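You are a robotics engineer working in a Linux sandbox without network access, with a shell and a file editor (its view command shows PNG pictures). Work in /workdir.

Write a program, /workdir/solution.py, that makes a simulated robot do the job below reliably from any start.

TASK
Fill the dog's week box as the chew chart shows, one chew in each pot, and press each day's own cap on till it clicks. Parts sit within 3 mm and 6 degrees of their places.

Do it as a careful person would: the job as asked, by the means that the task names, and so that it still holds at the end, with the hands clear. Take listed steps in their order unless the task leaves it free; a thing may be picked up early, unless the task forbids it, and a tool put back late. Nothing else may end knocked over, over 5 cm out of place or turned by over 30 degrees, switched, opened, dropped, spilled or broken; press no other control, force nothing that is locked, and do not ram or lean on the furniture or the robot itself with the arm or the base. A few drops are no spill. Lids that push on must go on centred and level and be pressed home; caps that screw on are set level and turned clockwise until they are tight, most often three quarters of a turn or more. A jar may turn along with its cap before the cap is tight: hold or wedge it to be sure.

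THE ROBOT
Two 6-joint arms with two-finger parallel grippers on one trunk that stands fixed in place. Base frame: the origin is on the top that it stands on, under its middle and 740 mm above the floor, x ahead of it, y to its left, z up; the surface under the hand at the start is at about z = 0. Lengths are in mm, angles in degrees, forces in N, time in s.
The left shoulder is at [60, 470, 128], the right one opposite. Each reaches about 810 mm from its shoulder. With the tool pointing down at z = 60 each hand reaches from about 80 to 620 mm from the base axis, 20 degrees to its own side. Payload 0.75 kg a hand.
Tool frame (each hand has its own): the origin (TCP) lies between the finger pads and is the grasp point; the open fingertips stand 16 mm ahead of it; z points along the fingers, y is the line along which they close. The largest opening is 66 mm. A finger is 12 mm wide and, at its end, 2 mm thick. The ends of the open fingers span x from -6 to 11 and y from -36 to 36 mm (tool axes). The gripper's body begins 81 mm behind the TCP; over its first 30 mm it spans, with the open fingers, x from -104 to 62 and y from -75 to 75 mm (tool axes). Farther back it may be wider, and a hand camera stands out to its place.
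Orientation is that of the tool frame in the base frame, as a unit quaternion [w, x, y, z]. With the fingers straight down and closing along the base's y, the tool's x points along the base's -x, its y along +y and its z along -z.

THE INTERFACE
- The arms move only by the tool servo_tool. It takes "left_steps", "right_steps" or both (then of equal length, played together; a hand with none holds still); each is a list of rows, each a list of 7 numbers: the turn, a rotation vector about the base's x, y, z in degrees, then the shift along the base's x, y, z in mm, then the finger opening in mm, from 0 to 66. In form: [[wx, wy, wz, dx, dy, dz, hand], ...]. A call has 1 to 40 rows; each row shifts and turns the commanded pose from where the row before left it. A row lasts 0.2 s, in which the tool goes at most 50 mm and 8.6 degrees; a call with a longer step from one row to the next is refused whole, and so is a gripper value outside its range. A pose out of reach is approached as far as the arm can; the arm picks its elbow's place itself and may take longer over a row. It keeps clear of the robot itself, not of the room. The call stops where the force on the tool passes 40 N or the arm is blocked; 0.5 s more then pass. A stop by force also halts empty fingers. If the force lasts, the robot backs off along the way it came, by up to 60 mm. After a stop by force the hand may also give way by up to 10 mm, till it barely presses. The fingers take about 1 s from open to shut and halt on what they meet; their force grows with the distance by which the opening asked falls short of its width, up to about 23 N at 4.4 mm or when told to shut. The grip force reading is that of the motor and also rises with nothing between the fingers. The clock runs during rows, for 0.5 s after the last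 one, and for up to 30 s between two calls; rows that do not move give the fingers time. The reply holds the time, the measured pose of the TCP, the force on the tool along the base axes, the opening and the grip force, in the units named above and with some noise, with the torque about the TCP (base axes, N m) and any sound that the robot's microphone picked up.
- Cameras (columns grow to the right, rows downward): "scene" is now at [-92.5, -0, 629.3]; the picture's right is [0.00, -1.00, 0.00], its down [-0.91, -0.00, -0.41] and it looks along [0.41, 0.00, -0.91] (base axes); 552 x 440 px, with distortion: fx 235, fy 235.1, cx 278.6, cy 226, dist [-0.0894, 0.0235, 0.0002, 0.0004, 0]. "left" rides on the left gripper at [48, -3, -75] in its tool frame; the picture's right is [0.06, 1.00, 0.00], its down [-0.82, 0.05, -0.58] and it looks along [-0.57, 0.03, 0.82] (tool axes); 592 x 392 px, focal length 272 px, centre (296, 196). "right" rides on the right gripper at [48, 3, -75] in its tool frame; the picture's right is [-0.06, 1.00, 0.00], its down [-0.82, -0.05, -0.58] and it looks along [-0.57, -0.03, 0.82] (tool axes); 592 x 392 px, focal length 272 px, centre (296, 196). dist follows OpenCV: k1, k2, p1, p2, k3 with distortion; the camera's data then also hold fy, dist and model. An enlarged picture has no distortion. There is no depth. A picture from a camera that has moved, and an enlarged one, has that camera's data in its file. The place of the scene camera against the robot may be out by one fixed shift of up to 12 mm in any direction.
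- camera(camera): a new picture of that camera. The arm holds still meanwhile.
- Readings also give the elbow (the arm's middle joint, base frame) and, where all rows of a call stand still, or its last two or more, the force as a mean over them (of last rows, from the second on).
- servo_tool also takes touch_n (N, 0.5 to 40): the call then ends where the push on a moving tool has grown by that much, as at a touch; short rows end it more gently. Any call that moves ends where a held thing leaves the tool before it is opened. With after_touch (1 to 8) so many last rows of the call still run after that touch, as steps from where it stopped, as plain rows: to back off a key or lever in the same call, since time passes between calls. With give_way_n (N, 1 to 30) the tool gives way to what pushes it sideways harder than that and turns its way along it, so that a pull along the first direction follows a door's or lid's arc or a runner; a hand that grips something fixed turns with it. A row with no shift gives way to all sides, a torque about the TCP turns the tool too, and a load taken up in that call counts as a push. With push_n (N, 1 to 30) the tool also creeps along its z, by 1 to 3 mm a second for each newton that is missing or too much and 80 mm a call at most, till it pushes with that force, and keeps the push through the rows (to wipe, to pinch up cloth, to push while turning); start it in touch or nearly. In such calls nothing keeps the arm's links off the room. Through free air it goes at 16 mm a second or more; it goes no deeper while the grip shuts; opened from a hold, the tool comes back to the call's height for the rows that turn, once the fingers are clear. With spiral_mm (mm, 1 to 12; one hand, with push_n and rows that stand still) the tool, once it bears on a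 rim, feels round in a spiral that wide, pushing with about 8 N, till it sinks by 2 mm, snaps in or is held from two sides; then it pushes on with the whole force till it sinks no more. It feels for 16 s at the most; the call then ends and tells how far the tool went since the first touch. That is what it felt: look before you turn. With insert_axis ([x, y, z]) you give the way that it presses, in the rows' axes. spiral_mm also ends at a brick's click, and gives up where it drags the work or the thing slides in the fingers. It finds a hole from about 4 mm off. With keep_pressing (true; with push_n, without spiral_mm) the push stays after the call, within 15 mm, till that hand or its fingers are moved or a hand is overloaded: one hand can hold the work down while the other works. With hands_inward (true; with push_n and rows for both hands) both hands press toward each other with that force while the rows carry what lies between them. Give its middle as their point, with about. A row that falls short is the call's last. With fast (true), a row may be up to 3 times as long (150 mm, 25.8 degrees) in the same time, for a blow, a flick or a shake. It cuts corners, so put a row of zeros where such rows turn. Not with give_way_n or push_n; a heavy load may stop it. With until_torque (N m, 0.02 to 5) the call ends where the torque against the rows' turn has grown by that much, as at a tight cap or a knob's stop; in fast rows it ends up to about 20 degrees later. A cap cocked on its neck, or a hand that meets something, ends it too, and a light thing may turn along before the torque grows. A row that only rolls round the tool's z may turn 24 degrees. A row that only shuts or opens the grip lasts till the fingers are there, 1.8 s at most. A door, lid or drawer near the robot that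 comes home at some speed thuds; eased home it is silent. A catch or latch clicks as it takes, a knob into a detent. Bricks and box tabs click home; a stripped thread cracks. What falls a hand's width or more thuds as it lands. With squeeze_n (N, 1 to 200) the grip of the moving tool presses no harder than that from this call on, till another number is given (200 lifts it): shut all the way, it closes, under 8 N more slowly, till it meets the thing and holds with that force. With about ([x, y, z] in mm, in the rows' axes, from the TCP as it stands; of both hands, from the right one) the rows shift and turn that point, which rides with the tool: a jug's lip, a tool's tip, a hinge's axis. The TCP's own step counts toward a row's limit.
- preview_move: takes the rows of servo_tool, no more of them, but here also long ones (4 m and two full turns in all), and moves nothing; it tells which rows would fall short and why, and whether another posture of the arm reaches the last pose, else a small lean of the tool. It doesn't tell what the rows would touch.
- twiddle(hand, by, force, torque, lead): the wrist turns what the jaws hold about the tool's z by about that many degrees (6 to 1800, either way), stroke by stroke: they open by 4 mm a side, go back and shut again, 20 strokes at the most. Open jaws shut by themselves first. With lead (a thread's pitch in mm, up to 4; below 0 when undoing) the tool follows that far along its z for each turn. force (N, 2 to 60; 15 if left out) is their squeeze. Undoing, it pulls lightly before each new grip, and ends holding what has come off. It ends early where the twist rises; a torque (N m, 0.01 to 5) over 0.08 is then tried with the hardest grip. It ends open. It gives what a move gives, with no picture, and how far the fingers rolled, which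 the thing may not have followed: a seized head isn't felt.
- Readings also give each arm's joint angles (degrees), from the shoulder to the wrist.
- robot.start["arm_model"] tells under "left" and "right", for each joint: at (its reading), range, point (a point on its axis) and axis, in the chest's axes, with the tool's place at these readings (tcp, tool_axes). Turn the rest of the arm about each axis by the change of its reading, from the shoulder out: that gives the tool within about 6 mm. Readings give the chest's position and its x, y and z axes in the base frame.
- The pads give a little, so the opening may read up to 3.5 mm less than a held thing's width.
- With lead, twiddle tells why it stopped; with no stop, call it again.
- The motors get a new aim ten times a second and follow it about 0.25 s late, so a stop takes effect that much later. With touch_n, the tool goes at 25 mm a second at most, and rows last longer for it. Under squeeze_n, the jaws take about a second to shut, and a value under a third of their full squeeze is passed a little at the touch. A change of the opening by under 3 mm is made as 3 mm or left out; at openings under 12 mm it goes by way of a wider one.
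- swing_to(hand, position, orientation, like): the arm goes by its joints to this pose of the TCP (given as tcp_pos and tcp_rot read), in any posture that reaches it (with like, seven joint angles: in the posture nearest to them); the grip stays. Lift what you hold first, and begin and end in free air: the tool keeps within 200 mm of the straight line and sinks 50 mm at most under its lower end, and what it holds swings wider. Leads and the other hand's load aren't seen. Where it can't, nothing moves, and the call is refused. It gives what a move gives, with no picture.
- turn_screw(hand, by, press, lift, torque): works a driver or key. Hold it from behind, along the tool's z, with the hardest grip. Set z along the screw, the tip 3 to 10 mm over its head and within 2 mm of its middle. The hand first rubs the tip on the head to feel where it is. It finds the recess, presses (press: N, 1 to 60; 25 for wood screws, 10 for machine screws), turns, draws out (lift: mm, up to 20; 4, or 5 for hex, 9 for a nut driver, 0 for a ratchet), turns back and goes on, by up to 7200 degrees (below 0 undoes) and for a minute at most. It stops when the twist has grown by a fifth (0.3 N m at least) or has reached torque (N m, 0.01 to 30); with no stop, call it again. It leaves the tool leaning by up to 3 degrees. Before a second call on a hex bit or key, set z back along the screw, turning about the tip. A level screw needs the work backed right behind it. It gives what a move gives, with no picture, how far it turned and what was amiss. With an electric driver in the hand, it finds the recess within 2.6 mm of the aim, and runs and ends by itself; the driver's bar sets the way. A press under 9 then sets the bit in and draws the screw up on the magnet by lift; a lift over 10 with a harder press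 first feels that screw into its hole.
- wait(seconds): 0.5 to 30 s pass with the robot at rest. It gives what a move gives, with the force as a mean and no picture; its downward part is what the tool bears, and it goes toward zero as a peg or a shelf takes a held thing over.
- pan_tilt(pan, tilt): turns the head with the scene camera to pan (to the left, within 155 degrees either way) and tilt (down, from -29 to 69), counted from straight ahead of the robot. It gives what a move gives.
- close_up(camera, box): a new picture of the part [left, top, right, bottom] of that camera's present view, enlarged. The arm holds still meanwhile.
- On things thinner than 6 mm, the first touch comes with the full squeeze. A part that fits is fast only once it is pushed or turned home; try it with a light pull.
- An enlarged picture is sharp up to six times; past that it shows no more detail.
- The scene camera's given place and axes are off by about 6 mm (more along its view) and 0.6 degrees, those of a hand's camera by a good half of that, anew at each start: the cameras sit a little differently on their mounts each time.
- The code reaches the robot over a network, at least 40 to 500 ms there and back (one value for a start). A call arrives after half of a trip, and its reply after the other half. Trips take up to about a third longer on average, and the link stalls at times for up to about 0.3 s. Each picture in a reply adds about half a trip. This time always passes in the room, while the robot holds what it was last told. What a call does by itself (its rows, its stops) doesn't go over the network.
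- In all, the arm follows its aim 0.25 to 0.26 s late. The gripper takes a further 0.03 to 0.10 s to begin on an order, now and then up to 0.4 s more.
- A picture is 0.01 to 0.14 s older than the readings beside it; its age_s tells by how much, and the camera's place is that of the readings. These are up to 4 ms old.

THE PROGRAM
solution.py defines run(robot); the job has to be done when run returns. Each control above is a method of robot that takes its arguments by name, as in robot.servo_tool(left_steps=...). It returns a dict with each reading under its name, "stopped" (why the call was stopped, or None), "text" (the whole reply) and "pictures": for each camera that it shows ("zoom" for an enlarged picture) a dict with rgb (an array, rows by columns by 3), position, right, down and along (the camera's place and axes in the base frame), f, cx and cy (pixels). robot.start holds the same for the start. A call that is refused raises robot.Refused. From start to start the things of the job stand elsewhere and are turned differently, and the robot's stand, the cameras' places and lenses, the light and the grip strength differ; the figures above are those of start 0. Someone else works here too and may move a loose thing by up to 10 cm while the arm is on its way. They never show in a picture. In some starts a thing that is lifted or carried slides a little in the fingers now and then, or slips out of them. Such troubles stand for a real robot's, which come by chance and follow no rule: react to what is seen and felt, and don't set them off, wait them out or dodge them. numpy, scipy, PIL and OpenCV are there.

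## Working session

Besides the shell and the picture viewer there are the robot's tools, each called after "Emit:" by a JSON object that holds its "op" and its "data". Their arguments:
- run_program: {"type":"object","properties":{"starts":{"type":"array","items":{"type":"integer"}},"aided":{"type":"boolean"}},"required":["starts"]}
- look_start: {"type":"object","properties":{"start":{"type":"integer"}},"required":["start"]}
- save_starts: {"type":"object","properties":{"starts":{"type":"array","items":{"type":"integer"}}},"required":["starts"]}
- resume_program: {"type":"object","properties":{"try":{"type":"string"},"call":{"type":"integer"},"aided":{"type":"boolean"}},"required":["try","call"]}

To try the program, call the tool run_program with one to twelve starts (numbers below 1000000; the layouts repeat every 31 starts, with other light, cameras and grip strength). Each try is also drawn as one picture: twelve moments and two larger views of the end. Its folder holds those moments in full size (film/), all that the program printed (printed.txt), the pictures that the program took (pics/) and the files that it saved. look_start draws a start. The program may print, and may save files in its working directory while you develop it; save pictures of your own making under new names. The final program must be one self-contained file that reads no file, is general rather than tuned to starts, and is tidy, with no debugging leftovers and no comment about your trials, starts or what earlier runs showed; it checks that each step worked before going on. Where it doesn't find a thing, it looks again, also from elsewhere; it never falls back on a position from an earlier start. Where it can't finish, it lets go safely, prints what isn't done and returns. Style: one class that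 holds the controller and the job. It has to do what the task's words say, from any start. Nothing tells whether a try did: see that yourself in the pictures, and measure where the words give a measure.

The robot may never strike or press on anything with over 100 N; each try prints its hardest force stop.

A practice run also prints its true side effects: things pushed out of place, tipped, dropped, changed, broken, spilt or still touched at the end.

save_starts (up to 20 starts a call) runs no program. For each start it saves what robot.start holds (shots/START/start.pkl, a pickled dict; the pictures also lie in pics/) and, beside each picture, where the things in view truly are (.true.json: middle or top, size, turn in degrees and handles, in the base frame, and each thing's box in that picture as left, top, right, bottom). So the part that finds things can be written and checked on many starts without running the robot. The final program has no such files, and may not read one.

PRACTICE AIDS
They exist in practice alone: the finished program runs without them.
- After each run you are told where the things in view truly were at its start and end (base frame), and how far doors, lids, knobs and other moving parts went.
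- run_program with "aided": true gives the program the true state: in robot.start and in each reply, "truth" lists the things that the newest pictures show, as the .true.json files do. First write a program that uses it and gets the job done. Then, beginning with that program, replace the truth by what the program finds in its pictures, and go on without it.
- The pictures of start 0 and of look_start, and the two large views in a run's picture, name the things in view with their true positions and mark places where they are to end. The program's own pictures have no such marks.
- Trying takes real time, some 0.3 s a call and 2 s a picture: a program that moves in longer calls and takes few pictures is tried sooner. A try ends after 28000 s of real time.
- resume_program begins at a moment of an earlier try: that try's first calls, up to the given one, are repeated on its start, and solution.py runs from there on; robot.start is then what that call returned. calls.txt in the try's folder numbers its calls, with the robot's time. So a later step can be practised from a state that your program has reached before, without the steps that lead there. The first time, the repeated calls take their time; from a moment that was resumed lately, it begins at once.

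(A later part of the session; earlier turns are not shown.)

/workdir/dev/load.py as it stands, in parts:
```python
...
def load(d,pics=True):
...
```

```bash
cd /workdir && cat src/b_vision.py
```

```text
# ---------------------------------------------------------------- shapes

def ring(radius, z, sides=48, middle=(0, 0)):
    angles = np.arange(sides) * 2 * np.pi / sides
    return np.c_[middle[0] + radius * np.cos(angles), middle[1] + radius * np.sin(angles), np.full(sides, z)]


def rounded(half, corner, z, middle=(0, 0)):
    """The border of a level rectangle with rounded corners."""
    arc = ring(corner, z, 24) @ rot_z(np.pi / 24).T
    arc[:, :2] += np.sign(arc[:, :2]) * (np.array(half) - corner) + middle
    return arc


def pot_middle(day, z=POT_TOP):
    return np.array([(day - 3) * POT_PITCH, POT_Y, z])


def cap_shape():
    """A cap with the middle of its lower edge at the origin."""
    return np.vstack([ring(CAP_RADIUS, 0), ring(CAP_RADIUS, HEIGHT - 1.5), ring(CAP_RADIUS - 1.5, HEIGHT)])


def chew_shape(kind):
    """A chew with the middle of its foot at the origin and, if it has flat sides, one facing y."""
    sides, width, corner = CHEWS[kind]

    def level(z, inset):
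        arcs = ring(corner - inset, z, 24) @ rot_z(np.pi / 24).T
        bearings = (np.floor((np.arange(24) + 0.5) * sides / 24 - sides / 4) + sides / 4 + 0.5) * 2 * np.pi / sides
        return arcs + np.c_[np.cos(bearings), np.sin(bearings), 0 * bearings] * (width / 2 - corner) / np.cos(np.pi / sides)
    return np.vstack([level(0, 1), level(1.2, 0), level(HEIGHT - 1.2, 0), level(HEIGHT, 1)])


def on_chart(points):
    """Points of the sheet (from its top left corner, right and down) in the chart's frame."""
    points = np.asarray(points, float)
    up = CHART_SIZE[1] - points[..., 1]
    return np.stack([points[..., 0] - CHART_SIZE[0] / 2, up * np.sin(CHART_LEAN), 2 + up * np.cos(CHART_LEAN)], -1)


def chart_row(day):
    return 57 + 36.85 * day


def chart_parts():
    sheet = on_chart([(x, y) for x in (0, CHART_SIZE[0]) for y in (0, CHART_SIZE[1])])
    return [(sheet, "grey")] + [(on_chart(rounded((41.5, 15.2), 7, 0, (58.2, chart_row(day)))), DAYS[day]) for day in range(7)]


def fingertip_outline(side, opening):
    """The corners of a fingertip's outline as the hand's camera sees it."""
    corners = np.array([(11.5, 9.8, 2), (8.7, 1.85, 16), (8.7, 0, 16), (-1.2, 0, 16), (-6.2, 0.85, 2)])
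    return (corners + (0, opening / 2, 0)) * (1, side, 1)


def finger_shape(side, opening):
    root = np.array([(20, 5, -40), (20, 29, -40), (-25, 4, -49), (-25, 29, -49)])
    return np.vstack([fingertip_outline(side, opening), (root + (0, opening / 2, 0)) * (1, side, 1)])


def box_parts(eye, capped=()):
    """The week box as convex (points, colour) parts, those first that are covered when seen from eye."""
    board = [rounded((BOARD_HALF[0] - inset, BOARD_HALF[1] - inset), 4 - inset, z)
             for z, inset in ((0, 2), (2, 0), (BOARD_TOP - 2.4, 0), (BOARD_TOP - 1, 0.6), (BOARD_TOP - 0.4, 2))]
    sides = [(x, y, z) for x in np.linspace(-160, 160, 9) for y in (-BOARD_HALF[1], BOARD_HALF[1]) for z in (2, 12)]
    parts = [(np.vstack(board + [sides]), "wood")]
    parts += [(rounded((20, 10), 5, BOARD_TOP, (pot_middle(day)[0], LABEL_Y)), DAYS[day]) for day in range(7)]
    for day in sorted(range(7), key=lambda day: -abs(pot_middle(day)[0] - eye[0])):
        levels = ((POT_RADIUS, BOARD_TOP - 0.4), (POT_RADIUS, POT_TOP - 0.7), (POT_RADIUS - 0.7, POT_TOP))
        parts.append((np.vstack([ring(r, z, 48, pot_middle(day)) for r, z in levels]), "grey"))
        if day in capped:
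            parts.append((cap_shape() + pot_middle(day, CAP_SEAT), DAYS[day]))
    return parts


# ---------------------------------------------------------------- pictures

def tint(rgb):
    """A colour without its brightness, so that shadows do not change it."""
    rgb = np.asarray(rgb, np.float32)
    red, green, blue = rgb[..., 0], rgb[..., 1], rgb[..., 2]
    total = red + green + blue + 10
    return np.stack([(red - green) / total, (red + green - 2 * blue) / (1.73 * total)], -1)


def likeness(tints, colour):
    """How well the tints agree with a colour, from 0 to 1."""
    hue, least, most = COLOURS[colour]
    along, aside = np.moveaxis(tints @ rot_z(hue * DEG)[:2, :2].astype(np.float32), -1, 0)
    paler, deeper = np.maximum(least - along, 0) / max(0.3 * least, 0.025), np.maximum(along - most, 0) / 0.04
    return np.exp(-(paler ** 2 + deeper ** 2 + (aside / (0.035 + 0.07 * np.abs(along))) ** 2) / 2)


def white_balance(picture):
    """Channel gains that give the mat, the commonest green in the picture, its colour in white light."""
    pixels = cv2.blur(picture["rgb"].astype(np.float32), (5, 5))[::3, ::3].reshape(-1, 3)
    pixels = pixels[(pixels[:, 1] > 40) & (pixels[:, 1] < 115) & (pixels[:, 1] > 1.1 * pixels[:, 0])]
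    tints, middle = tint(pixels), tint(MAT)
    for spread in (0.06, 0.04, 0.025, 0.02, 0.02):
        weights = np.exp(-((tints - middle) ** 2).sum(1) / (2 * spread ** 2))
        middle = weights @ tints / weights.sum()
    gains = np.array(MAT) / (weights @ pixels)
    return (gains / gains.mean()).astype(np.float32)


def make_view(picture, gains):
    rgb = picture["rgb"] * gains
    return SimpleNamespace(rgb=rgb, tints=tint(cv2.GaussianBlur(rgb, (0, 0), 0.8)), f=picture["f"],
                           centre=np.array([picture["cx"], picture["cy"]]) - 0.5,
                           size=np.array(rgb.shape[1::-1]), pose=picture_pose(picture))


def join_tiles(tiles):
    """One wide picture from enlarged parts of a camera's view."""
    size, f, centre = (1440, 800), 600.0, (720.0, 460.0)
    wide = dict(tiles[0], f=f, cx=centre[0], cy=centre[1])
    total, weights = np.zeros((*size[::-1], 3), np.float32), np.full((*size[::-1], 1), 1e-6, np.float32)

    def lens(picture):
        inner = np.array([[picture["f"], 0, picture["cx"] - 0.5], [0, picture["f"], picture["cy"] - 0.5], [0, 0, 1]])
        return inner @ picture_pose(picture)[:3, :3].T
    for tile in tiles:
        rows, columns = (np.minimum(np.arange(count), np.arange(count)[::-1]) for count in tile["rgb"].shape[:2])
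        weight = np.minimum.outer(rows, columns).astype(np.float32)[..., None] ** 2
        warp = lens(wide) @ np.linalg.inv(lens(tile))
        total += cv2.warpPerspective(tile["rgb"] * weight, warp, size)
        weights += cv2.warpPerspective(weight, warp, size)[..., None]
    return dict(wide, rgb=total / weights)


def project(view, points):
    """Pixels of points that are given in the camera's frame."""
    return points[..., :2] / np.maximum(points[..., 2:], 1) * view.f + view.centre


def on_level(view, pixels, z):
    """World points at height z that are seen at these pixels."""
    pixels = np.asarray(pixels, float)
    rays = np.concatenate([(pixels - view.centre) / view.f, np.ones_like(pixels[..., :1])], -1) @ view.pose[:3, :3].T
    return view.pose[:3, 3] + rays * (z - view.pose[2, 3]) / np.minimum(rays[..., 2:], -1e-3)


def sample(image, pixels, outside=0.0):
    pixels = np.asarray(pixels, np.float32)
    return cv2.remap(image, pixels[..., 0], pixels[..., 1], cv2.INTER_LINEAR, borderValue=(outside,) * 4)


def silhouette(view, points):
    """Those of the points (camera frame) that make up the outline, clockwise, and their pixels."""
    points = points[points[:, 2] > 12]
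    if len(points) < 3:
        return points[:0], np.zeros((0, 2))
    pixels = project(view, points)
    order = cv2.convexHull(pixels.astype(np.float32), returnPoints=False).ravel()
    return points[order], pixels[order]


def paint(view, shapes):
    """For each pixel the number of the last shape (camera frame) that covers it, else -1."""
    owner = np.full(view.size[::-1], -1, np.int16)
    for number, points in enumerate(shapes):
        pixels = silhouette(view, points)[1]
        if len(pixels) > 2:
            cv2.fillConvexPoly(owner, np.round(pixels * 4).astype(np.int32), number, shift=2)
    return owner


def visible_border(view, parts, placing, covers, spacing):
    """Points (parts' frame) on the visible borders between colours, their outward normals and parts."""
    shapes = [apply(placing, points) for points, _ in parts]
    owner = paint(view, shapes + list(covers))
    colours = np.array([colour for _, colour in parts] + [""] * (len(covers) + 1))
    found = [(np.zeros((0, 3)), np.zeros((0, 2)), np.zeros(0, int))]
    for number, shape in enumerate(shapes):
        corners, pixels = silhouette(view, shape)
        if len(corners) < 3:
            continue
        sides = np.roll(pixels, -1, 0) - pixels
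        lengths = np.hypot(*sides.T) + 1e-9
        marks = np.arange(0, lengths.sum(), spacing)
        side = np.minimum(np.searchsorted(np.cumsum(lengths), marks), len(sides) - 1)
        share = (1 - (np.cumsum(lengths)[side] - marks) / lengths[side])[:, None]
        first, second = corners[side], np.roll(corners, -1, 0)[side]
        share = share * first[:, 2:] / (share * first[:, 2:] + (1 - share) * second[:, 2:])
        points = first + share * (second - first)
        normals = sides[side][:, ::-1] * (1, -1) / lengths[side, None]
        at = project(view, points)
        keep = ((at > 5) & (at < view.size - 6)).all(1)
        points, normals, at = points[keep], normals[keep], at[keep]
        within, beyond = (owner[tuple(np.round(at + reach * normals).astype(int).T[::-1])] for reach in (-2.5, 3.5))
        keep = (within == number) & (beyond < number) & (colours[beyond] != colours[number])
        found.append((points[keep], normals[keep], np.full(keep.sum(), number)))
    points, normals, numbers = (np.concatenate(column) for column in zip(*found))
    return apply(inv(placing), points), normals, numbers


def find_edges(view, pixels, normals, colours, reach):
    """How far along each normal its colour ends, and how clearly (0 to 1)."""
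    band = 7
    offsets = np.arange(-2 * reach - band, 2 * reach + band + 1) / 2
    lines = pixels[:, None] + offsets[:, None] * normals[:, None]
    across = normals[:, None, ::-1] * (1, -1)
    rgb = sum(sample(view.rgb, lines + side * across) for side in (-1, 0, 1)) / 3
    tints = tint(gaussian_filter1d(rgb, 1.0, axis=1))
    like = np.zeros(tints.shape[:2], np.float32)
    for colour in set(colours):
        like[colours == colour] = likeness(tints[colours == colour], colour)
    like = uniform_filter1d(like, band, axis=1)
    drop = like[:, :-band - 1] - like[:, band + 1:]
    places = offsets[(band + 1) // 2:-(band + 1) // 2]
    best = (drop * np.exp(-(places / reach) ** 2 / 2)).argmax(1)
    rows = np.arange(len(best))
    slope = np.linalg.norm(gaussian_filter1d(rgb, 1.6, axis=1, order=1), axis=2)
    near = np.abs(offsets - places[best, None]) <= 2
    peak = np.clip((slope * near).argmax(1), 1, len(offsets) - 2)
    before, top, after = slope[rows, peak - 1], slope[rows, peak], slope[rows, peak + 1]
    between = np.clip((before - after) / np.minimum(2 * (before - 2 * top + after), -1e-6), -1, 1)
    return offsets[peak] + between / 2, drop[rows, best] * ((top >= before) & (top >= after))


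def fit_outline(view, parts, placing, expected, spread, covers, reaches, spacing=4.0):
    """Move the parts from their placing in the camera's frame till their outlines lie on colour borders.

    spread is the covariance of the step from the expected placing, in the parts' frame. The result holds the
    new placing, what the picture alone tells about such a step (weight) and the share of the outline found.
    """
    colours = np.array([colour for _, colour in parts])
    prior = np.linalg.inv(spread)
    for reach in reaches:
        points, normals, numbers = visible_border(view, parts, placing, covers, spacing)
        if len(points) < 12:
            return SimpleNamespace(placing=expected, weight=np.zeros((6, 6)), share=0.0, count=0, shares={})
        pixels = project(view, apply(placing, points))
        offsets, clarity = find_edges(view, pixels, normals, colours[numbers], reach)
        edges = pixels + offsets[:, None] * normals
        for scale in (reach / 1.5, reach / 2.5, reach / 4, reach / 5):
            seen = apply(placing, points)
            misses = ((edges - project(view, seen)) * normals).sum(1)
            pull = np.c_[normals, -(normals * seen[:, :2]).sum(1) / seen[:, 2]] * view.f / seen[:, 2:]
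            pull = pull @ placing[:3, :3]
            slopes = np.c_[pull, np.cross(points, pull)]
            trust = np.clip(2.5 * clarity - 0.4, 0, 1) / (1 + (misses / scale) ** 2) ** 2
            weight = (slopes.T * trust) @ slopes / 2.5
            step = np.linalg.solve(weight + prior, slopes.T @ (trust * misses) / 2.5 - prior @ step_of(inv(expected) @ placing))
            placing = placing @ small_pose(step)
    found = (clarity > 0.25) & (np.abs(misses) < np.maximum(1.3, 0.45 * view.f / seen[:, 2]))
    shares = {number: (found[numbers == number].sum(), (numbers == number).sum()) for number in set(numbers)}
    return SimpleNamespace(placing=placing, weight=weight, share=found.mean(), count=found.sum(), shares=shares,
                           dbg=(points, edges, found, misses, numbers))


def colour_maps(view, colours, blur):
    return {colour: cv2.GaussianBlur(likeness(view.tints, colour).astype(np.float32), (0, 0), blur) for colour in colours}


def best_shift(view, parts, placing, covers, reach, turns):
    """The placing, shifted and turned in the parts' xy plane, at which their colours end at their borders."""
    line = np.linspace(-reach, reach, 21)
    shifts = np.array([(x, y, 0) for x in line for y in line])
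    maps, best = colour_maps(view, {colour for _, colour in parts}, 1.2), (-np.inf, placing)
    for turn in turns:
        turned = placing @ pose(rot_z(turn))
        points, normals, numbers = visible_border(view, parts, turned, covers, 6.0 if len(parts) > 1 else 3.0)
        if len(points) < 12:
            continue
        colours = np.array([colour for _, colour in parts])[numbers]
        pixels = project(view, apply(turned, points + shifts[:, None]))
        scores = sum(side * sample(maps[colour], (pixels - 2.5 * side * normals)[:, colours == colour]).sum(1)
                     for colour in set(colours) for side in (1, -1)) / len(points)
        if scores.max() > best[0]:
            best = (scores.max(), turned @ pose(place=shifts[scores.argmax()]))
    return best[1]


def search_table(view, probes, xs, ys, yaws):
    """The pose on the table at which the probes (points, colour, weight) best show their colours."""
    maps, best = colour_maps(view, {colour for _, colour, _ in probes}, 2.0), (-np.inf, None)
    places = np.array([(x, y, 0) for x in xs for y in ys])
    for yaw in yaws:
        scores = sum(weight * sample(maps[colour], project(view, apply(inv(view.pose), points @ rot_z(yaw).T + places[:, None]))).mean(1)
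                     for points, colour, weight in probes)
        if scores.max() > best[0]:
            best = (scores.max(), pose(rot_z(yaw), places[scores.argmax()]))
    return best[1]


def level_pose(found, z=0.0):
    return pose(rot_z(np.arctan2(found[1, 0], found[0, 0])), [*found[:2, 3], z])


def refine_on_table(view, parts, rough):
    placing = inv(view.pose) @ rough
    fit = fit_outline(view, parts, placing, placing, np.diag(np.r_[10, 10, 3, 0.4 * DEG, 0.4 * DEG, 4 * DEG] ** 2), [], (10, 6, 4, 3))
    return level_pose(view.pose @ fit.placing) if fit.share > 0.4 else None


def find_box(view, capped):
    labels = np.array([(x, y, BOARD_TOP) for x in (-14, 0, 14) for y in (LABEL_Y - 7, LABEL_Y + 6)])
    board = [(x, 36, BOARD_TOP) for x in np.linspace(-160, 160, 8)] + [(x, y, BOARD_TOP) for x in (-165, 165) for y in (-30, 0)]
    probes = [(labels + pot_middle(day, 0) * (1, 0, 0), DAYS[day], 1) for day in range(7)] + [(np.array(board), "wood", 4)]
    rough = search_table(view, probes, np.arange(60, 560, 8), np.arange(-400, 400, 8), np.arange(0, 360, 5) * DEG)
    return refine_on_table(view, box_parts(apply(inv(rough), view.pose[:3, 3]), capped), rough)


def find_chart(view):
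    probes = [(on_chart([(x, chart_row(day) + y) for x in (24, 92) for y in (-8, 8)]), DAYS[day], 1) for day in range(7)]
    probes.append((on_chart([(x, y) for x in (110, 410) for y in (10, 150, 290)]), "grey", 4))
    rough = search_table(view, probes, np.arange(300, 720, 8), np.arange(-400, 400, 8), np.arange(-140, -39, 4) * DEG)
    return refine_on_table(view, chart_parts(), rough)


def chew_shown(view, points):
    """Which chew's colour these world points have, if any."""
    tints = sample(view.tints, project(view, apply(inv(view.pose), points))[None])[0]
    shares = {kind: likeness(tints, kind).mean() for kind in CHEWS}
    kind = max(shares, key=shares.get)
    return kind if shares[kind] > 0.3 else None


def read_chart(view, chart):
    """Each day's chew, by the symbol beside the day's label."""
    return [chew_shown(view, apply(chart, on_chart(ring(6, 0, 12, (135, chart_row(day)))))) for day in range(7)]


def from_above(view, middle, half, z, covers):
    """The view laid on the level z round a place, at 2 mm a pixel: tints, brightness and world points."""
    xs, ys = (np.arange(at - reach, at + reach, 2.0) for at, reach in zip(middle, half))
    points = np.dstack([*np.meshgrid(xs, ys), np.full((len(ys), len(xs)), z)])
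    pixels = project(view, apply(inv(view.pose), points))
    free = (paint(view, covers) < 0).astype(np.float32)[..., None]
    return sample(view.tints * free, pixels), sample(view.rgb * free, pixels).mean(2), points


def find_spots(above, colour):
    """Places of things of this colour and size in a view from above, the likeliest first."""
    tints, _, points = above
    area = 400 if colour in CHEWS else 1900
    like = likeness(tints, colour)
    mask = cv2.morphologyEx((like > 0.5).astype(np.uint8), cv2.MORPH_CLOSE, np.ones((3, 3), np.uint8))
    spots = []
    for outline in cv2.findContours(mask, cv2.RETR_EXTERNAL, cv2.CHAIN_APPROX_SIMPLE)[0]:
        if cv2.contourArea(outline) * 4 < 0.15 * area:
            continue
        inside = cv2.fillConvexPoly(np.zeros_like(mask), cv2.convexHull(outline), 1) > 0
        sides = np.array(cv2.minAreaRect(outline)[1]) + 1
        quality = like[inside].mean() * np.exp(-np.log(4 * inside.sum() / area) ** 2) * min(1, 1.5 * sides.min() / sides.max())
        if quality > 0.2:
            spots.append((quality, points[inside].mean(0)))
    return [place for _, place in sorted(spots, key=lambda spot: -spot[0])]


def find_dish(above):
    tints, brightness, points = above
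    white = (likeness(tints, "grey") > 0.5) & (brightness > 85)
    mask = cv2.morphologyEx(white.astype(np.uint8), cv2.MORPH_CLOSE, np.ones((5, 5), np.uint8))
    for outline in sorted(cv2.findContours(mask, cv2.RETR_EXTERNAL, cv2.CHAIN_APPROX_SIMPLE)[0], key=cv2.contourArea)[::-1]:
        middle, sides, angle = cv2.minAreaRect(points[outline[:, 0, 1], outline[:, 0, 0], :2].astype(np.float32))
        if np.abs(np.sort(sides)[::-1] - 2 * np.array(DISH_HALF)).max() < 35:
            return pose(rot_z((angle + 90 * (sides[0] < sides[1])) * DEG), [*middle, 0])
    return None


def match_corners(view, corners, reach):
    """The shift in pixels that lays a line through these corners on edges, and how strong those are."""
    slopes = np.gradient(cv2.GaussianBlur(np.log(view.rgb + 25), (0, 0), 1.0), axis=(0, 1))
    patches = []
    for first, second in zip(corners, corners[1:]):
        length = np.linalg.norm(second - first)
        along = (second - first) / length
        edges = np.tanh(4 * np.linalg.norm(slopes[1] * along[1] - slopes[0] * along[0], axis=2)).astype(np.float32)
        patches += [cv2.getRectSubPix(edges, (2 * reach + 1,) * 2, tuple(first + way * along))
                    for way in np.arange(0.5, length, 1.5)]
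    scores = np.mean(patches, 0)
    row, column = np.unravel_index(scores[1:-1, 1:-1].argmax(), (2 * reach - 1,) * 2)
    peak = scores[row:row + 3, column:column + 3]
    between = [(a - c) / (2 * (a - 2 * b + c) - 1e-9) for a, b, c in (peak[1], peak[:, 1])]
    return np.array([column, row]) + 1 + np.clip(between, -1, 1) - reach, peak[1, 1]


def find_fingers(view, placing, opening):
    """The shift of the tool from this placing in the camera's frame, and how far to trust it."""
    slopes, misses, strengths = [], [], []
    for side in (-1, 1):
        corners = apply(placing, fingertip_outline(side, opening))
        pixels = project(view, corners)
        shift, strength = match_corners(view, pixels, int(0.08 * view.f))
        slopes.append(np.c_[np.eye(2), (view.centre - pixels[2] - shift) / view.f])
        misses.append(-slopes[-1] @ corners[2])
        strengths.append(strength)
    shift, left_over = np.linalg.lstsq(np.vstack(slopes), np.concatenate(misses), rcond=None)[:2]
    return shift, min(strengths) ** 2 / (1 + left_over.sum() ** 2)
```

```bash
cd /workdir && cat src/c_job.py
```

```text
# ---------------------------------------------------------------- the controller and the job

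class Setback(Exception):
    """A step did not work."""


def make_arm(start, name):
    model, tool = start["arm_model"][name], read_pose(start, name)
    points = np.array(model["point"])
    arm = SimpleNamespace(name=name, side=1 if name == "left" else -1, shoulder=points[1] + start["chest position"],
                          links=np.linalg.norm(np.diff([points[1], points[3], points[5], model["tcp"]], axis=0), axis=1))
    arm.command, arm.bias = pose(tool_axes(0), tool[:3, 3] + (0, 0, 6)), np.zeros(6)
    arm.drive_doubt = np.diag(np.r_[3, 3, 6, np.full(3, 0.2 * DEG), np.full(6, 0.4 * DEG)] ** 2)
    arm.offsets, arm.offset_doubt = np.zeros(6), np.diag(JOINT_DOUBT ** 2)
    arm.given_mount = arm.mount = inv(tool) @ picture_pose(start["pictures"][name])
    arm.gains, arm.finger_shifts, arm.opening, arm.held = white_balance(start["pictures"][name]), [], 66.0, None
    return arm


def make_thing(kind, colour, place, yaw=0.0):
    return SimpleNamespace(kind=kind, colour=colour, pose=pose(rot_z(yaw), place), viewer=None)


class WeekBoxJob:
    def __init__(self, robot):
        self.robot = robot
        self.arms = [make_arm(robot.start, name) for name in ("left", "right")]
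        self.capped = set()
        self.note(robot.start)

    # ------------------------------------------------------------ moving the soft joints

    def note(self, reply):
        self.reply = reply
        for arm in self.arms:
            arm.q = inverse(arm, read_pose(reply, arm.name))
            arm.width = reply[arm.name + "_gripper_width"]

    def send(self, arm, aims, **options):
        """Command these joint angles, one after the other."""
        rows = []
        for aim in aims:
            tool = forward(arm, aim)
            turn = turn_of(tool[:3, :3] @ arm.command[:3, :3].T) / DEG
            shift = tool[:3, 3] - arm.command[:3, 3]
            count = int(max(np.linalg.norm(turn) / 8.4, np.linalg.norm(shift) / 49)) + 1
            rows += [[*map(float, turn / count), *map(float, shift / count), float(arm.opening)]] * count
            arm.command = tool
        for first in range(0, len(rows), 40):
            self.note(self.robot.servo_tool(**{arm.name + "_steps": rows[first:first + 40]}, **options))
            if self.reply["stopped"]:
                arm.command = forward(arm, arm.q)
                arm.drive_doubt = arm.drive_doubt + np.diag(np.r_[np.full(3, 4), np.full(3, DEG), np.zeros(6)] ** 2)
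                break

    def aim(self, arm, q, way=0):
        """The command that brings the joints to q when they come this way; with no way it keeps them there."""
        return q + sag(q) + arm.bias + way * FRICTION

    def learn(self, arm, aim, way, doubt, travel):
        """Learn, from where the joints have come to rest, where the command lies and what they need."""
        arm.drive_doubt = arm.drive_doubt + np.diag(np.r_[np.zeros(6), np.full(6, (0.03 * DEG) ** 2 + (0.006 * travel) ** 2)])
        slopes = np.c_[-np.linalg.inv(point_slopes(arm, aim)), np.eye(6)]
        gain = arm.drive_doubt @ slopes.T @ np.linalg.inv(slopes @ arm.drive_doubt @ slopes.T + np.diag(doubt ** 2))
        step = gain @ (aim - self.aim(arm, arm.q, way))
        arm.drive_doubt = arm.drive_doubt - gain @ slopes @ arm.drive_doubt
        arm.command = pose(rot(step[3:6]) @ arm.command[:3, :3], arm.command[:3, 3] + step[:3])
        arm.bias = arm.bias + step[6:]

    def follow(self, arm, path, learn=True):
        """Go through these joint readings and come to rest at the last."""
        way, run, aims, start = np.zeros(6), np.zeros(6), [], arm.q
        for before, q in zip([start, *path], path):
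            moving = np.abs(q - before) > 0.01 * DEG
            run = np.where(moving & (np.sign(q - before) != way), 0, run) + q - before
            way = np.where(moving, np.sign(q - before), way)
            if not aims:
                aims.append(self.aim(arm, before, 0.8 * way))
            aims.append(self.aim(arm, q, way))
        rest = self.aim(arm, path[-1])
        self.send(arm, aims + aims[-1:] * 4 + [rest])
        travel = np.abs(path[-1] - start).sum()
        arm.offset_doubt = arm.offset_doubt + np.eye(6) * ((0.02 * DEG) ** 2 + min(0.004 * travel, 0.2 * DEG) ** 2)
        if learn and not self.reply["stopped"]:
            self.learn(arm, aims[-1], way, np.where(way, 0.08 * DEG + 0.1 * FRICTION, 2 * FRICTION + DEG), travel)

    def tool(self, arm):
        """Where the tool truly is."""
        return forward(arm, arm.q + arm.offsets)

    def joints(self, arm, tool):
        """The readings at which the tool truly has this pose."""
        return inverse(arm, tool) - arm.offsets

    def line(self, arm, first, last, pace=35.0):
        """Joint readings along a straight line between two others, slowing toward its end."""
        ends = [forward(arm, q) for q in (first, last)]
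        shift = ends[1][:3, 3] - ends[0][:3, 3]
        turn = max(abs(last[5] - first[5] - last[0] + first[0]), np.abs(last - first)[:5].max())
        count = int(max(np.linalg.norm(shift) / pace, turn / (6 * DEG))) + 1
        shares = np.r_[np.arange(1, count), count - 0.4, count - 0.1, count] / count
        return [inverse(arm, pose(forward(arm, first + share * (last - first))[:3, :3], ends[0][:3, 3] + share * shift))
                for share in shares]

    def move(self, arm, tool, pace=35.0):
        self.follow(arm, self.line(arm, arm.q, self.joints(arm, tool), pace))

    def turn_shoulder(self, arm, angle, learn=True):
        """Raise or lower the hand while friction holds all other joints still."""
        count = int(abs(angle - arm.q[1]) / (0.6 * DEG)) + 1
        self.follow(arm, [np.r_[arm.q[0], value, arm.q[2:]] for value in np.linspace(arm.q[1], angle, count + 1)[1:]], learn)

    def push(self, arm, point, force):
        """Press straight down with this force at a point of the tool."""
        torques = point_slopes(arm, arm.q + arm.offsets, point)[2] * -force
        aim = self.aim(arm, arm.q, np.tanh(torques / STIFFNESS / FRICTION * 4))
        first = inverse(arm, arm.command)
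        self.send(arm, [first + share * (aim + torques / STIFFNESS - first) for share in (0.33, 0.67, 1, 1, 1)])

    def grip(self, arm, opening, **options):
        arm.opening = opening
        self.send(arm, [inverse(arm, arm.command)] * 2, **options)

    def park(self, arm):
        outward = arm.side * 30 * DEG
        self.move(arm, pose(tool_axes(outward), arm.shoulder + rot_z(outward) @ (240, 0, 72)))

    # ------------------------------------------------------------ seeing with the hand's camera

    def hand_view(self, arm, points=None):
        """A picture from the hand, enlarged round these world points, with the camera's true pose."""
        if points is None:
            picture = self.robot.camera(camera=arm.name)["pictures"][arm.name]
        else:
            plain = make_view(self.robot.start["pictures"][arm.name], arm.gains)
            pixels = project(plain, apply(inv(self.tool(arm) @ arm.mount), points))
            half = np.minimum(max(np.ptp(pixels, axis=0) / plain.size) * plain.size / 2 + (18, 12), plain.size / 2)
            middle = np.clip((pixels.max(0) + pixels.min(0)) / 2, half, plain.size - half)
            box = [int(edge) for edge in np.r_[middle - half, middle + half]]
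            picture = self.robot.close_up(camera=arm.name, box=box)["pictures"]["zoom"]
        view = make_view(picture, arm.gains)
        if points is None and not arm.held:
            self.find_mount(arm, view)
        view.pose = self.tool(arm) @ arm.mount
        view.covers = [apply(inv(arm.mount), finger_shape(side, arm.width - 1)) for side in (-1, 1)]
        return view

    def find_mount(self, arm, view):
        """Refine where the camera sits against the fingertips that it sees."""
        arm.finger_shifts.append(find_fingers(view, inv(arm.given_mount), arm.width))
        shifts, trust = (np.array(column) for column in zip(*arm.finger_shifts))
        agree = trust / (1 + ((shifts[:, None] - shifts) ** 2).sum(2)) ** 2
        weights = agree[(agree.sum(1) * trust ** 0.5).argmax()]
        middle = weights @ shifts / weights.sum()
        weights = trust / (1 + ((shifts - middle) ** 2).sum(1) / 2) ** 2
        arm.mount = arm.given_mount @ pose(place=-weights @ shifts / weights.sum())

    def parts(self, thing, placing):
        if thing.kind == "box":
            return box_parts(inv(placing)[:3, 3], self.capped)
        return [(cap_shape() if thing.kind == "cap" else chew_shape(thing.colour), thing.colour)]

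    def locate(self, arm, thing, view, reach=0.0):
        """Fit a standing thing in a hand's view; this refines both its place and the arm's offsets."""
        covers = view.covers + ([apply(inv(arm.mount) @ arm.grasp, self.parts(arm.held, None)[0][0])] if arm.held else [])
        expected = placing = inv(view.pose) @ thing.pose
        parts = self.parts(thing, placing)
        turns = {"box": (-3, 0, 3), "cap": (0,), "chew": np.arange(-45, 45, 10)}[thing.kind]
        if reach:
            placing = best_shift(view, parts, placing, covers, reach, np.array(turns) * DEG, max(1.5, reach / 10))
        moved = step_of(inv(expected) @ placing)
        own = np.diag(np.r_[np.full(2, 1.5 + reach), 0.2, 0.1 * DEG, 0.1 * DEG, 0.3 * DEG + abs(moved[5])] ** 2)
        if thing.kind == "chew":
            expected = expected @ pose(rot_z(moved[5]))
            own[5, 5] = (10 * DEG) ** 2
        slopes = point_slopes(arm, arm.q + arm.offsets, apply(inv(self.tool(arm)), thing.pose[:3, 3]))
        slopes = -np.kron(np.eye(2), (view.pose @ expected)[:3, :3].T) @ slopes
        spread = slopes @ arm.offset_doubt @ slopes.T + own
        fit = fit_outline(view, parts, placing, expected, spread, covers, (10, 6, 4, 3) if reach else (6, 4, 3))
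        if fit.share < 0.5:
            return False
        gain = arm.offset_doubt @ slopes.T @ np.linalg.inv(spread)
        arm.offsets = arm.offsets + gain @ step_of(inv(expected) @ fit.placing)
        arm.offset_doubt = arm.offset_doubt - gain @ (spread - np.linalg.inv(np.linalg.inv(spread) + fit.weight)) @ gain.T
        view.pose = self.tool(arm) @ arm.mount
        found = view.pose @ fit.placing
        thing.pose = pose(rot_z(np.arctan2(found[1, 0], found[0, 0])), [*found[:2, 3], thing.pose[2, 3]])
        return True

    def locate_held(self, arm, view):
        """Fit the held thing in a hand's view; this refines how it sits between the fingers."""
        expected = inv(arm.mount) @ arm.grasp
        spread = np.diag(np.r_[2, 2, 1.5, 1.5 * DEG, 1.5 * DEG, 5 * DEG] ** 2)
        fit = fit_outline(view, self.parts(arm.held, None), expected, expected, spread, view.covers, (16, 10, 6, 4, 3))
        if fit.share > 0.5:
            arm.grasp = arm.mount @ fit.placing
        return fit.share > 0.5


def run(robot):
    WeekBoxJob(robot).work()
```

```bash
cd /workdir && cat dev/exp3.py dev/rec.py dev/build.sh dev/lib.py dev/load.py dev/sv.py dev/t_sv.py
```

```text
class Exp(WeekBoxJob):
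    def look(s,a,t,reach,pts=None):
        ok=s.locate(a,t,s.hand_view(a,pts),reach);log('look',t.kind,t.colour,ok,'share %.2f'%_R.fit.share,t.pose[:3,3],'off',a.offsets/DEG,'mount',a.mount[:3,3]);return ok
    def align(s,a,goal,point,tol=.6,look=None):
        for i in range(5):
            if look: look()
            G=goal();qg=s.joints(a,G);q=a.q.copy();q[1]=qg[1];want=apply(G,point)
            J=point_slopes(a,q+a.offsets,point)[:3];e=want-apply(forward(a,q+a.offsets),point);lat=e-J[:,1]*e[2]/J[2,1];log('align',lat[:2])
            js=[1,3,4] if np.hypot(*lat[:2])<3 else [0,1,2]
            if np.hypot(*lat[:2])<tol or i==4: return q[1]+e[2]/J[2,1]
            q[js]+=np.linalg.solve(J[:,js],e);s.follow(a,[np.r_[q[0],a.q[1],q[2:]]])
    def hover(s,a,goal,h):
        g=s.joints(a,goal);g[1]-=h/np.hypot(*(goal[:3,3]-a.shoulder)[:2]);s.follow(a,s.line(a,a.q,g));log('hover err',(a.q-g)/DEG)
    def lift(s,a,h): s.turn_shoulder(a,a.q[1]-h/np.hypot(*(s.tool(a)[:3,3]-a.shoulder)[:2]))
    def work(s):
        R=s.robot
        for x in s.arms: s.park(x);s.hand_view(x)
        s.note(R.pan_tilt(pan=0,tilt=58));R.camera(camera='scene');T=dict(R.truth);TT=R.now;B=T['week box'];by=B['yaw']*DEG
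        box=make_thing('box','wood',[*B['centre'][:2],0],by)
        def yaw_at(p):
            az=np.arctan2(*(p-a.shoulder)[1::-1]);return by+np.pi*(abs(wrap(by-az))>np.pi/2)
        def ok(X):
            q=inverse(a,X)/DEG;return 28<q[2]<150 and abs(q[5])<165 and 20<q[4]<120 and np.hypot(*X[:2,3])>170 and X[0,3]<400
        def at(p,yaw,z): ax=tool_axes(yaw);return pose(ax,np.r_[p[:2],z]-ax@TIP)
        def inbox(t): b=R.truth['week box'];return apply(inv(pose(rot_z(b['yaw']*DEG),[*b['centre'][:2],0])),t['centre'])-pot_middle(d,8)
        def held():
            v=s.hand_view(a,apply(s.tool(a)@a.grasp,s.parts(a.held,None)[0][0]));s.locate_held(a,v);log('held %.2f'%_R.fit.share,step_of(pose(tool_axes(0))@a.grasp)*[1,1,1,57.3,57.3,57.3])
        def goal(z=36,off=0):
            ax=tool_axes(yaw_at(p));up=ax@a.grasp[:3,2];ax=rot(np.cross(up,[0,0,1]))@ax
            return pose(ax,apply(box.pose,pot_middle(d,z)+off)-ax@a.grasp[:3,3])
        def rel(): X=inv(box.pose)@s.tool(a)@a.grasp;return np.r_[X[:3,3]-pot_middle(d,0),X[:2,2]/DEG]
        a=s.arms[0];n=0;chews=[t for t in TT if t['name'].endswith(' chew')]
        for d in range(7):
            p=apply(box.pose,pot_middle(d));t=chews[d];c=np.array(t['centre']);az=np.arctan2(*(c-a.shoulder)[1::-1]);kind=t['name'].split()[0]
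            if not(ok(at(p,yaw_at(p),90)) and ok(at(c,az,90)) and np.hypot(*(c-a.shoulder)[:2])>200) or n==3: continue
            log('=====',kind,t)
            if n==0: s.move(a,at(p,yaw_at(p),110));s.look(a,box,24);s.move(a,at(p,yaw_at(p),80));s.look(a,box,0)
            ch=make_thing('chew',kind,[*c[:2],4]);a.opening=36
            s.move(a,at(c,az,70));s.look(a,ch,16)
            cy=np.arctan2(ch.pose[1,0],ch.pose[0,0]);yw=az if kind=='joint' else az+wrap(cy-az,(90 if kind=='flea' else 60)*DEG);log('yaw',cy/DEG)
            s.hover(a,at(ch.pose[:3,3],yw,12.5),20);s.look(a,ch,3,apply(ch.pose,chew_shape(kind)*[2,2,1]))
            q1=s.align(a,lambda:at(ch.pose[:3,3],yw,12.5),TIP)
            for i in range(2):
                s.turn_shoulder(a,q1);log('down',apply(inv(ch.pose)@s.tool(a),TIP))
                if abs(a.q[1]-q1)<.15*DEG: break
            s.grip(a,0,squeeze_n=4);log('grip',a.width,s.reply['left_grip_force']);s.grip(a,0);log('grip',a.width,s.reply['left_grip_force'])
            a.held=ch;a.grasp=inv(s.tool(a))@ch.pose;a.grasp[1,3]=0;log('grasp',step_of(pose(tool_axes(0))@a.grasp)*[1,1,1,57.3,57.3,57.3])
            s.lift(a,40);s.move(a,at(c,yw,70));held();s.move(a,at(p,yaw_at(p),70));s.look(a,box,10);held();log('width',a.width)
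            s.hover(a,goal(28),16);q1=s.align(a,lambda:goal(28),a.grasp[:3,3],look=lambda:s.look(a,box,0));s.turn_shoulder(a,q1);log('rel',rel())
            s.grip(a,a.width+6);a.held=None;s.lift(a,25);s.look(a,box,0);s.hand_view(a,apply(box.pose,ring(25,30,8,pot_middle(d))))
            t=min((t for t in R.now if t['name'].endswith('chew')),key=lambda t:np.hypot(*inbox(t)[:2]));log('end',inbox(t),t['tilt']);s.move(a,at(p,yaw_at(p),85));n+=1
        if n: s.park(a)
        a=s.arms[1];n=0
        for d in range(6,-1,-1):
            p=apply(box.pose,pot_middle(d));c=np.array(T[DAYS[d]+' cap']['centre']);az=np.arctan2(*(c-a.shoulder)[1::-1])
            if not(ok(at(p,yaw_at(p),90)) and ok(at(c,az,90)) and np.hypot(*(c-a.shoulder)[:2])>220) or n==4: continue
            log('=====',DAYS[d])
            if n==0: s.move(a,at(p,yaw_at(p),110));s.look(a,box,24);s.move(a,at(p,yaw_at(p),80));s.look(a,box,0)
            cap=make_thing('cap',DAYS[d],[*c[:2],0]);a.opening=66
            s.move(a,at(c,az,85));s.look(a,cap,24);s.hover(a,at(cap.pose[:3,3],az,4),28);s.look(a,cap,0,apply(cap.pose,cap_shape()))
            q1=s.align(a,lambda:at(cap.pose[:3,3],az,4),TIP,1)
            for i in range(2):
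                s.turn_shoulder(a,q1);log('down',apply(inv(cap.pose)@s.tool(a),TIP))
                if abs(a.q[1]-q1)<.15*DEG: break
            s.grip(a,0);log('grip',a.width,s.reply['right_grip_force'])
            a.held=cap;a.grasp=inv(s.tool(a))@cap.pose;a.grasp[1,3]=0
            s.lift(a,40);s.move(a,at(c,az,70));held();p=apply(box.pose,pot_middle(d));s.move(a,at(p,yaw_at(p),70));s.look(a,box,10)
            off=rot_z(np.random.default_rng(d+int(c[0])).uniform(0,6.3))@[[0,2,3,4][n],0,0];log('OFFSET',off)
            s.hover(a,goal(36,off),9);q1=s.align(a,lambda:goal(36,off),a.grasp[:3,3],.5,lambda:s.look(a,box,0));s.turn_shoulder(a,q1+1/500,False);log('rim',rel())
            def ramp(fs,pt,val):
                for f in fs:
                    s.push(a,pt,f);h=s.reply.get('heard');R.camera(camera='right');t=R.truth[DAYS[d]+' cap'];log('push',f,val(),'F',s.reply['right_force'],'true',inbox(t),t['tilt'])
                    if h or s.reply['stopped']: return True
            snap=ramp((4,8,12,16,20,24) if n==0 else(4,8,10),a.grasp[:3,3],rel)
            s.send(a,[s.aim(a,a.q)]*2);s.grip(a,56);a.held=None;s.capped.add(d);s.lift(a,24);s.look(a,box,0)
            if not snap and R.truth[DAYS[d]+' cap']['tilt']<8:
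                s.grip(a,6);G=lambda:at(apply(box.pose,pot_middle(d)),yaw_at(p),46);s.hover(a,G(),8);q1=s.align(a,G,TIP,1);s.turn_shoulder(a,q1,False)
                ramp(range(8,40,4),TIP,lambda:apply(inv(box.pose)@s.tool(a),TIP)-pot_middle(d,0));s.send(a,[s.aim(a,a.q)]*2);s.lift(a,20)
            s.move(a,at(p,yaw_at(p),85));R.camera(camera='right');t=R.truth[DAYS[d]+' cap'];log('end',inbox(t),t['tilt'],R.truth['week box']['centre']);n+=1
def run(robot):
    robot=_Rec(robot)
    try: Exp(robot).work()
    finally: robot.save()

import pickle as _pk, os as _os
_OUT=open('dev.txt','w')
np.set_printoptions(linewidth=220,suppress=True,precision=2)
def log(*a): print(f'[{len(_R.log)-1}]',*a,file=_OUT,flush=True)
class _Rec:
    def __init__(s,robot):
        global _R; _R=s
        s._r=robot; s.start=robot.start; s.Refused=robot.Refused; s.log=[('start',{},s._strip(robot.start),'')]; s.tag=''; s.truth={}; s._t(robot.start)
    def _t(s,r):
        if r.get('truth'): s.now=r['truth']; s.truth.update({t['name']:t for t in r['truth']})
    def _strip(s,r):
        r=dict(r); r['pictures']={c:{k:v for k,v in p.items() if k!='rgb'} for c,p in r.get('pictures',{}).items()}; return r
    def __getattr__(s,n):
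        f=getattr(s._r,n)
        def g(**k):
            r=f(**k); s.log.append((n,k,s._strip(r),s.tag)); s._t(r)
            if r.get('stopped'): log('STOPPED',r['stopped'])
            for l in r.get('text','').split('\n'):
                if 'sound' in l or 'heard' in l: log('SOUND',l)
            return r
        return g
    def save(s): _pk.dump(s.log,open('log.pkl','wb'))
_fit=fit_outline;_N=[0]
def fit_outline(view,parts,*a,**k):
    f=_fit(view,parts,*a,**k);im=(255*np.clip(view.rgb[:,:,::-1]/230,0,1)**.7).astype(np.uint8).copy()
    if hasattr(f,'dbg'):
        for u,ok in zip(project(view,apply(f.placing,f.dbg[0])),f.dbg[2]): cv2.circle(im,tuple(np.round(u*16).astype(int)),16,(0,255,0) if ok else (255,0,255),-1,cv2.LINE_AA,4)
    n=len(_R.log)-1;_N[0]+=1;cv2.putText(im,f'{n} {parts[0][1]} {f.share:.2f} {f.count}',(4,18),0,.6,(0,255,255),2)
    cv2.imwrite(f'fit_{n:04d}_{_N[0]:04d}.jpg',im);_R.fit=f
    return f
#!/bin/bash
# dev/build.sh [extra dev files]; with none, the final program
cd /workdir
cat src/[a-c]_*.py > solution.py
if [ $# -gt 0 ]; then cat dev/rec.py "$@" >> solution.py; fi
python3 -m py_compile solution.py && wc -l solution.py
import glob
exec(''.join(open(f).read() for f in sorted(glob.glob('/workdir/src/[ab]_*.py'))))
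from load import load
from mont import mont
np.set_printoptions(linewidth=200,suppress=True,precision=2)
def read_pose(r,name): return pose(Rotation.from_quat(np.roll(r[name+'_tcp_rot'],-1)).as_matrix(),r[name+'_tcp_pos'])
def draw(view,fit,k=1):
    im=np.clip(view.rgb[:,:,::-1]*1.3,0,255).astype(np.uint8).copy()
    if k!=1: im=cv2.resize(im,None,fx=k,fy=k)
    if hasattr(fit,'dbg'):
        for u,ok in zip(project(view,apply(fit.placing,fit.dbg[0])),fit.dbg[2]): cv2.circle(im,tuple(np.round(((u+.5)*k-.5)*16).astype(int)),18,(0,255,0) if ok else (255,0,255),-1,cv2.LINE_AA,4)
    return im
import pickle,glob,cv2,os
def load(d,pics=True):
    L=pickle.load(open(d+'/log.pkl','rb'))
    if not pics: return L
    F=sorted(glob.glob(d+'/pics/*.png'),key=lambda f:int(os.path.basename(f).split('_')[0]))
    st=[f for f in F if os.path.basename(f).startswith('000_')]; F=[f for f in F if f not in st]
    n=sum(len(l[2]['pictures']) for l in L[1:]); F=F[len(F)-n:]
    for c,p in L[0][2]['pictures'].items():
        f=f'{d}/pics/000_{c}.png'
        if os.path.exists(f): p['rgb']=cv2.imread(f)[:,:,::-1].copy()
    for l in L[1:]:
        for c,p in l[2]['pictures'].items():
            f=F.pop(0); assert f.endswith(f'_{c}.png'),(f,c); p['rgb']=cv2.imread(f)[:,:,::-1].copy(); p['file']=f
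    return L
from lib import *
import json,os,pickle
def survey(d):
    L=load(d);tiles=[l[2]['pictures']['zoom'] for l in L if l[3]=='tile' and 'zoom' in l[2]['pictures']];P=join_tiles(tiles);s=int(d.split('start')[1].split('_')[0])
    T={}
    for f in sorted(glob.glob(f'shots/{s%31}/pics/*.true.json')):
        for t in json.load(open(f))['things']: T[t['name'] if not t['name'].endswith(' chew') else (t['name'],*t['centre'])]=t
    for l in L[:12]:
        for t in l[2].get('truth') or []: T[t['name'] if not t['name'].endswith(' chew') else (t['name'],*t['centre'])]=t
    return s,make_view(P,white_balance(P)),T
DIRS=sorted(glob.glob('runs/010_start*'))+sorted(glob.glob('runs/007_start*'))
if __name__=='__main__':
    ims=[]
    for d in ['runs/010_start%d'%s for s in(15,13,2,11)]:
        s,v,T=survey(d);ims.append(np.clip(v.rgb[:,:,::-1],0,255).astype(np.uint8))
    cv2.imwrite('dev/m.png',mont(ims,2,960))
from sv import *
import time
def err(X,t,off=0):
    if X is None: return None
    F=pose(rot_z(t['yaw']*DEG),[*t['centre'][:2],0])@pose(place=(0,off,0));return np.r_[X[:2,3]-F[:2,3],wrap(np.arctan2(X[1,0],X[0,0])-t['yaw']*DEG)/DEG].round().astype(int)
for d in DIRS:
    s,v,T=survey(d);t0=time.time();box=find_box(v,());ch=find_chart(v)
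    cov=[apply(inv(v.pose)@box,np.vstack([p for p,_ in box_parts(np.zeros(3))])*[1.02,1.08,1]),apply(inv(v.pose)@ch,chart_parts()[0][0])]
    ab=from_above(v,(360,-40),(400,640),10,cov);dish=find_dish(ab);E=[];ex=0
    for day in DAYS:
        sp=find_spots(ab,day);ex+=max(len(sp)-1,0);E.append(sp[0][:2]-T[day+' cap']['centre'][:2] if sp else [999,999])
    E=np.array(E);C=[]
    for k in CHEWS:
        sp=find_spots(ab,k);tr=np.array([t['centre'][:2] for n,t in T.items() if n[0]==k+' chew'])
        C.append([int(np.linalg.norm(tr-p[:2]+np.median(E,0),axis=1).min()) for p in sp])
    print(s,'box',err(box,T['week box']),'chart',err(ch,T['chew chart'],-92) if 'chew chart' in T else '?',''.join((k or '?')[0] for k in read_chart(v,ch)),'dish',err(dish,T['chew dish']),'caps',np.median(E,0).round(),abs(E-np.median(E,0)).max().round(),ex,C,'%.1f'%(time.time()-t0))
```

View /workdir/start0/pics/000_scene.png

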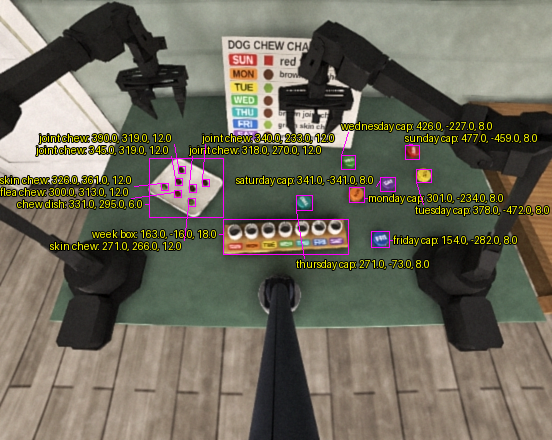

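```bash
cd /workdir && ls runs runs/009_start* | head -80; cat dev/overview.py; cat shots/0/pics/000_scene.true.json | python3 -c "
import json,sys
for t in json.load(sys.stdin)['things']: print({k:v for k,v in t.items() if k not in('box',)})" | cut -c1-220
```

```text
runs:
002_start1
004_start0
005_start0
006_start0
007_start19
007_start24
007_start26
007_start29
007_start3
007_start7
008_start0
009_start0
009_start19
009_start26
010_start10
010_start11
010_start12
010_start13
010_start14
010_start15
010_start18
010_start2
010_start22
010_start30
010_start5
010_start6

runs/009_start0:
calls.txt
dev.txt
film
film.png
fit_0008_0001.jpg
fit_0010_0002.jpg
fit_0012_0003.jpg
fit_0014_0004.jpg
fit_0024_0005.jpg
fit_0026_0006.jpg
fit_0027_0007.jpg
fit_0029_0008.jpg
fit_0031_0009.jpg
fit_0033_0010.jpg
fit_0035_0011.jpg
fit_0037_0012.jpg
fit_0041_0013.jpg
fit_0045_0014.jpg
fit_0047_0015.jpg
fit_0055_0016.jpg
fit_0057_0017.jpg
fit_0058_0018.jpg
fit_0060_0019.jpg
fit_0064_0020.jpg
fit_0068_0021.jpg
fit_0070_0022.jpg
fit_0081_0023.jpg
fit_0083_0024.jpg
fit_0084_0025.jpg
fit_0086_0026.jpg
fit_0088_0027.jpg
fit_0090_0028.jpg
fit_0092_0029.jpg
fit_0096_0030.jpg
fit_0101_0031.jpg
fit_0103_0032.jpg
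fit_0105_0033.jpg
fit_0107_0034.jpg
fit_0114_0035.jpg
fit_0116_0036.jpg
fit_0118_0037.jpg
fit_0120_0038.jpg
fit_0133_0039.jpg
fit_0137_0040.jpg
fit_0139_0041.jpg
fit_0147_0042.jpg
fit_0149_0043.jpg
fit_0151_0044.jpg
fit_0153_0045.jpg
fit_0155_0046.jpg
fit_0166_0047.jpg
import pickle, json, numpy as np, cv2
ims=[]
for s in range(31):
    d=pickle.load(open(f'shots/{s}/start.pkl','rb'))
    im=d['pictures']['scene']['rgb'][:,:,::-1].copy()
    cv2.putText(im,str(s),(5,25),0,0.9,(0,255,255),2)
    ims.append(im)
    T={}
    for c in ('scene','left','right'):
        for t in json.load(open(f'shots/{s}/pics/000_{c}.true.json'))['things']:
            T[(t['name'],tuple(t['centre']))]=t
    print('---',s,d['head pan, tilt'],d['pictures']['scene']['position'],d['left_tcp_pos'],d['right_tcp_pos'],d['chest position'])
    for t in T.values():
        if t['name'] in('week box','chew dish','chew chart') or ('cap' not in t['name'] and 'chew' not in t['name']): print('  ',t['name'],t['centre'],t['size'],t['yaw'],t['tilt'])
    print('   chews',[(t['name'][:4],t['centre'][:2]) for t in T.values() if t['name'].endswith('chew')].__len__(), sorted(t['name'][:4] for t in T.values() if t['name'].endswith('chew')))
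    print('   caps',[(t['name'][:3],[int(x) for x in t['centre']]) for t in T.values() if t['name'].endswith('cap')])
while len(ims)%9: ims.append(np.zeros_like(ims[0]))
for k in range(0,len(ims),9):
    cv2.imwrite(f'dev/ov{k//9}.png',np.vstack([np.hstack(ims[k+i*3:k+i*3+3]) for i in range(3)]))
{'name': 'week box', 'centre': [163.0, -16.0, 18.0], 'size': [340.0, 85.0, 36.0], 'yaw': -87.0, 'tilt': 0, 'foot_top_z': [0.0, 36.0]}
{'name': 'flea chew', 'centre': [300.0, 313.0, 12.0], 'size': [20.0, 20.0, 16.0], 'yaw': -120.0, 'tilt': 0, 'foot_top_z': [4.0, 20.0]}
{'name': 'joint chew', 'centre': [318.0, 270.0, 12.0], 'size': [18.0, 18.0, 16.0], 'yaw': -95.0, 'tilt': 0, 'foot_top_z': [4.0, 20.0]}
{'name': 'skin chew', 'centre': [326.0, 361.0, 12.0], 'size': [19.0, 17.0, 16.0], 'yaw': -70.0, 'tilt': 0, 'foot_top_z': [4.0, 20.0]}
{'name': 'joint chew', 'centre': [345.0, 319.0, 12.0], 'size': [18.0, 18.0, 16.0], 'yaw': -45.0, 'tilt': 0, 'foot_top_z': [4.0, 20.0]}
{'name': 'joint chew', 'centre': [340.0, 233.0, 12.0], 'size': [18.0, 18.0, 16.0], 'yaw': -20.0, 'tilt': 0, 'foot_top_z': [4.0, 20.0]}
{'name': 'skin chew', 'centre': [271.0, 266.0, 12.0], 'size': [19.0, 17.0, 16.0], 'yaw': 5.0, 'tilt': 0, 'foot_top_z': [4.0, 20.0]}
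{'name': 'joint chew', 'centre': [390.0, 319.0, 12.0], 'size': [18.0, 18.0, 16.0], 'yaw': 30.0, 'tilt': 0, 'foot_top_z': [4.0, 20.0]}
{'name': 'sunday cap', 'centre': [477.0, -459.0, 8.0], 'size': [43.0, 43.0, 16.0], 'yaw': -14.0, 'tilt': 0, 'foot_top_z': [0.0, 16.0]}
{'name': 'monday cap', 'centre': [301.0, -234.0, 8.0], 'size': [43.0, 43.0, 16.0], 'yaw': 150.0, 'tilt': 0, 'foot_top_z': [0.0, 16.0]}
{'name': 'tuesday cap', 'centre': [378.0, -472.0, 8.0], 'size': [43.0, 43.0, 16.0], 'yaw': 163.0, 'tilt': 0, 'foot_top_z': [0.0, 16.0]}
{'name': 'wednesday cap', 'centre': [426.0, -227.0, 8.0], 'size': [43.0, 43.0, 16.0], 'yaw': -75.0, 'tilt': 0, 'foot_top_z': [0.0, 16.0]}
{'name': 'thursday cap', 'centre': [271.0, -73.0, 8.0], 'size': [43.0, 43.0, 16.0], 'yaw': 32.0, 'tilt': 0, 'foot_top_z': [0.0, 16.0]}
{'name': 'friday cap', 'centre': [154.0, -282.0, 8.0], 'size': [43.0, 43.0, 16.0], 'yaw': -75.0, 'tilt': 0, 'foot_top_z': [0.0, 16.0]}
{'name': 'saturday cap', 'centre': [341.0, -341.0, 8.0], 'size': [43.0, 43.0, 16.0], 'yaw': -69.0, 'tilt': 0, 'foot_top_z': [0.0, 16.0]}
{'name': 'chew dish', 'centre': [331.0, 295.0, 6.0], 'size': [200.0, 150.0, 12.0], 'yaw': -120.0, 'tilt': 0, 'foot_top_z': [0.0, 12.0]}
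```

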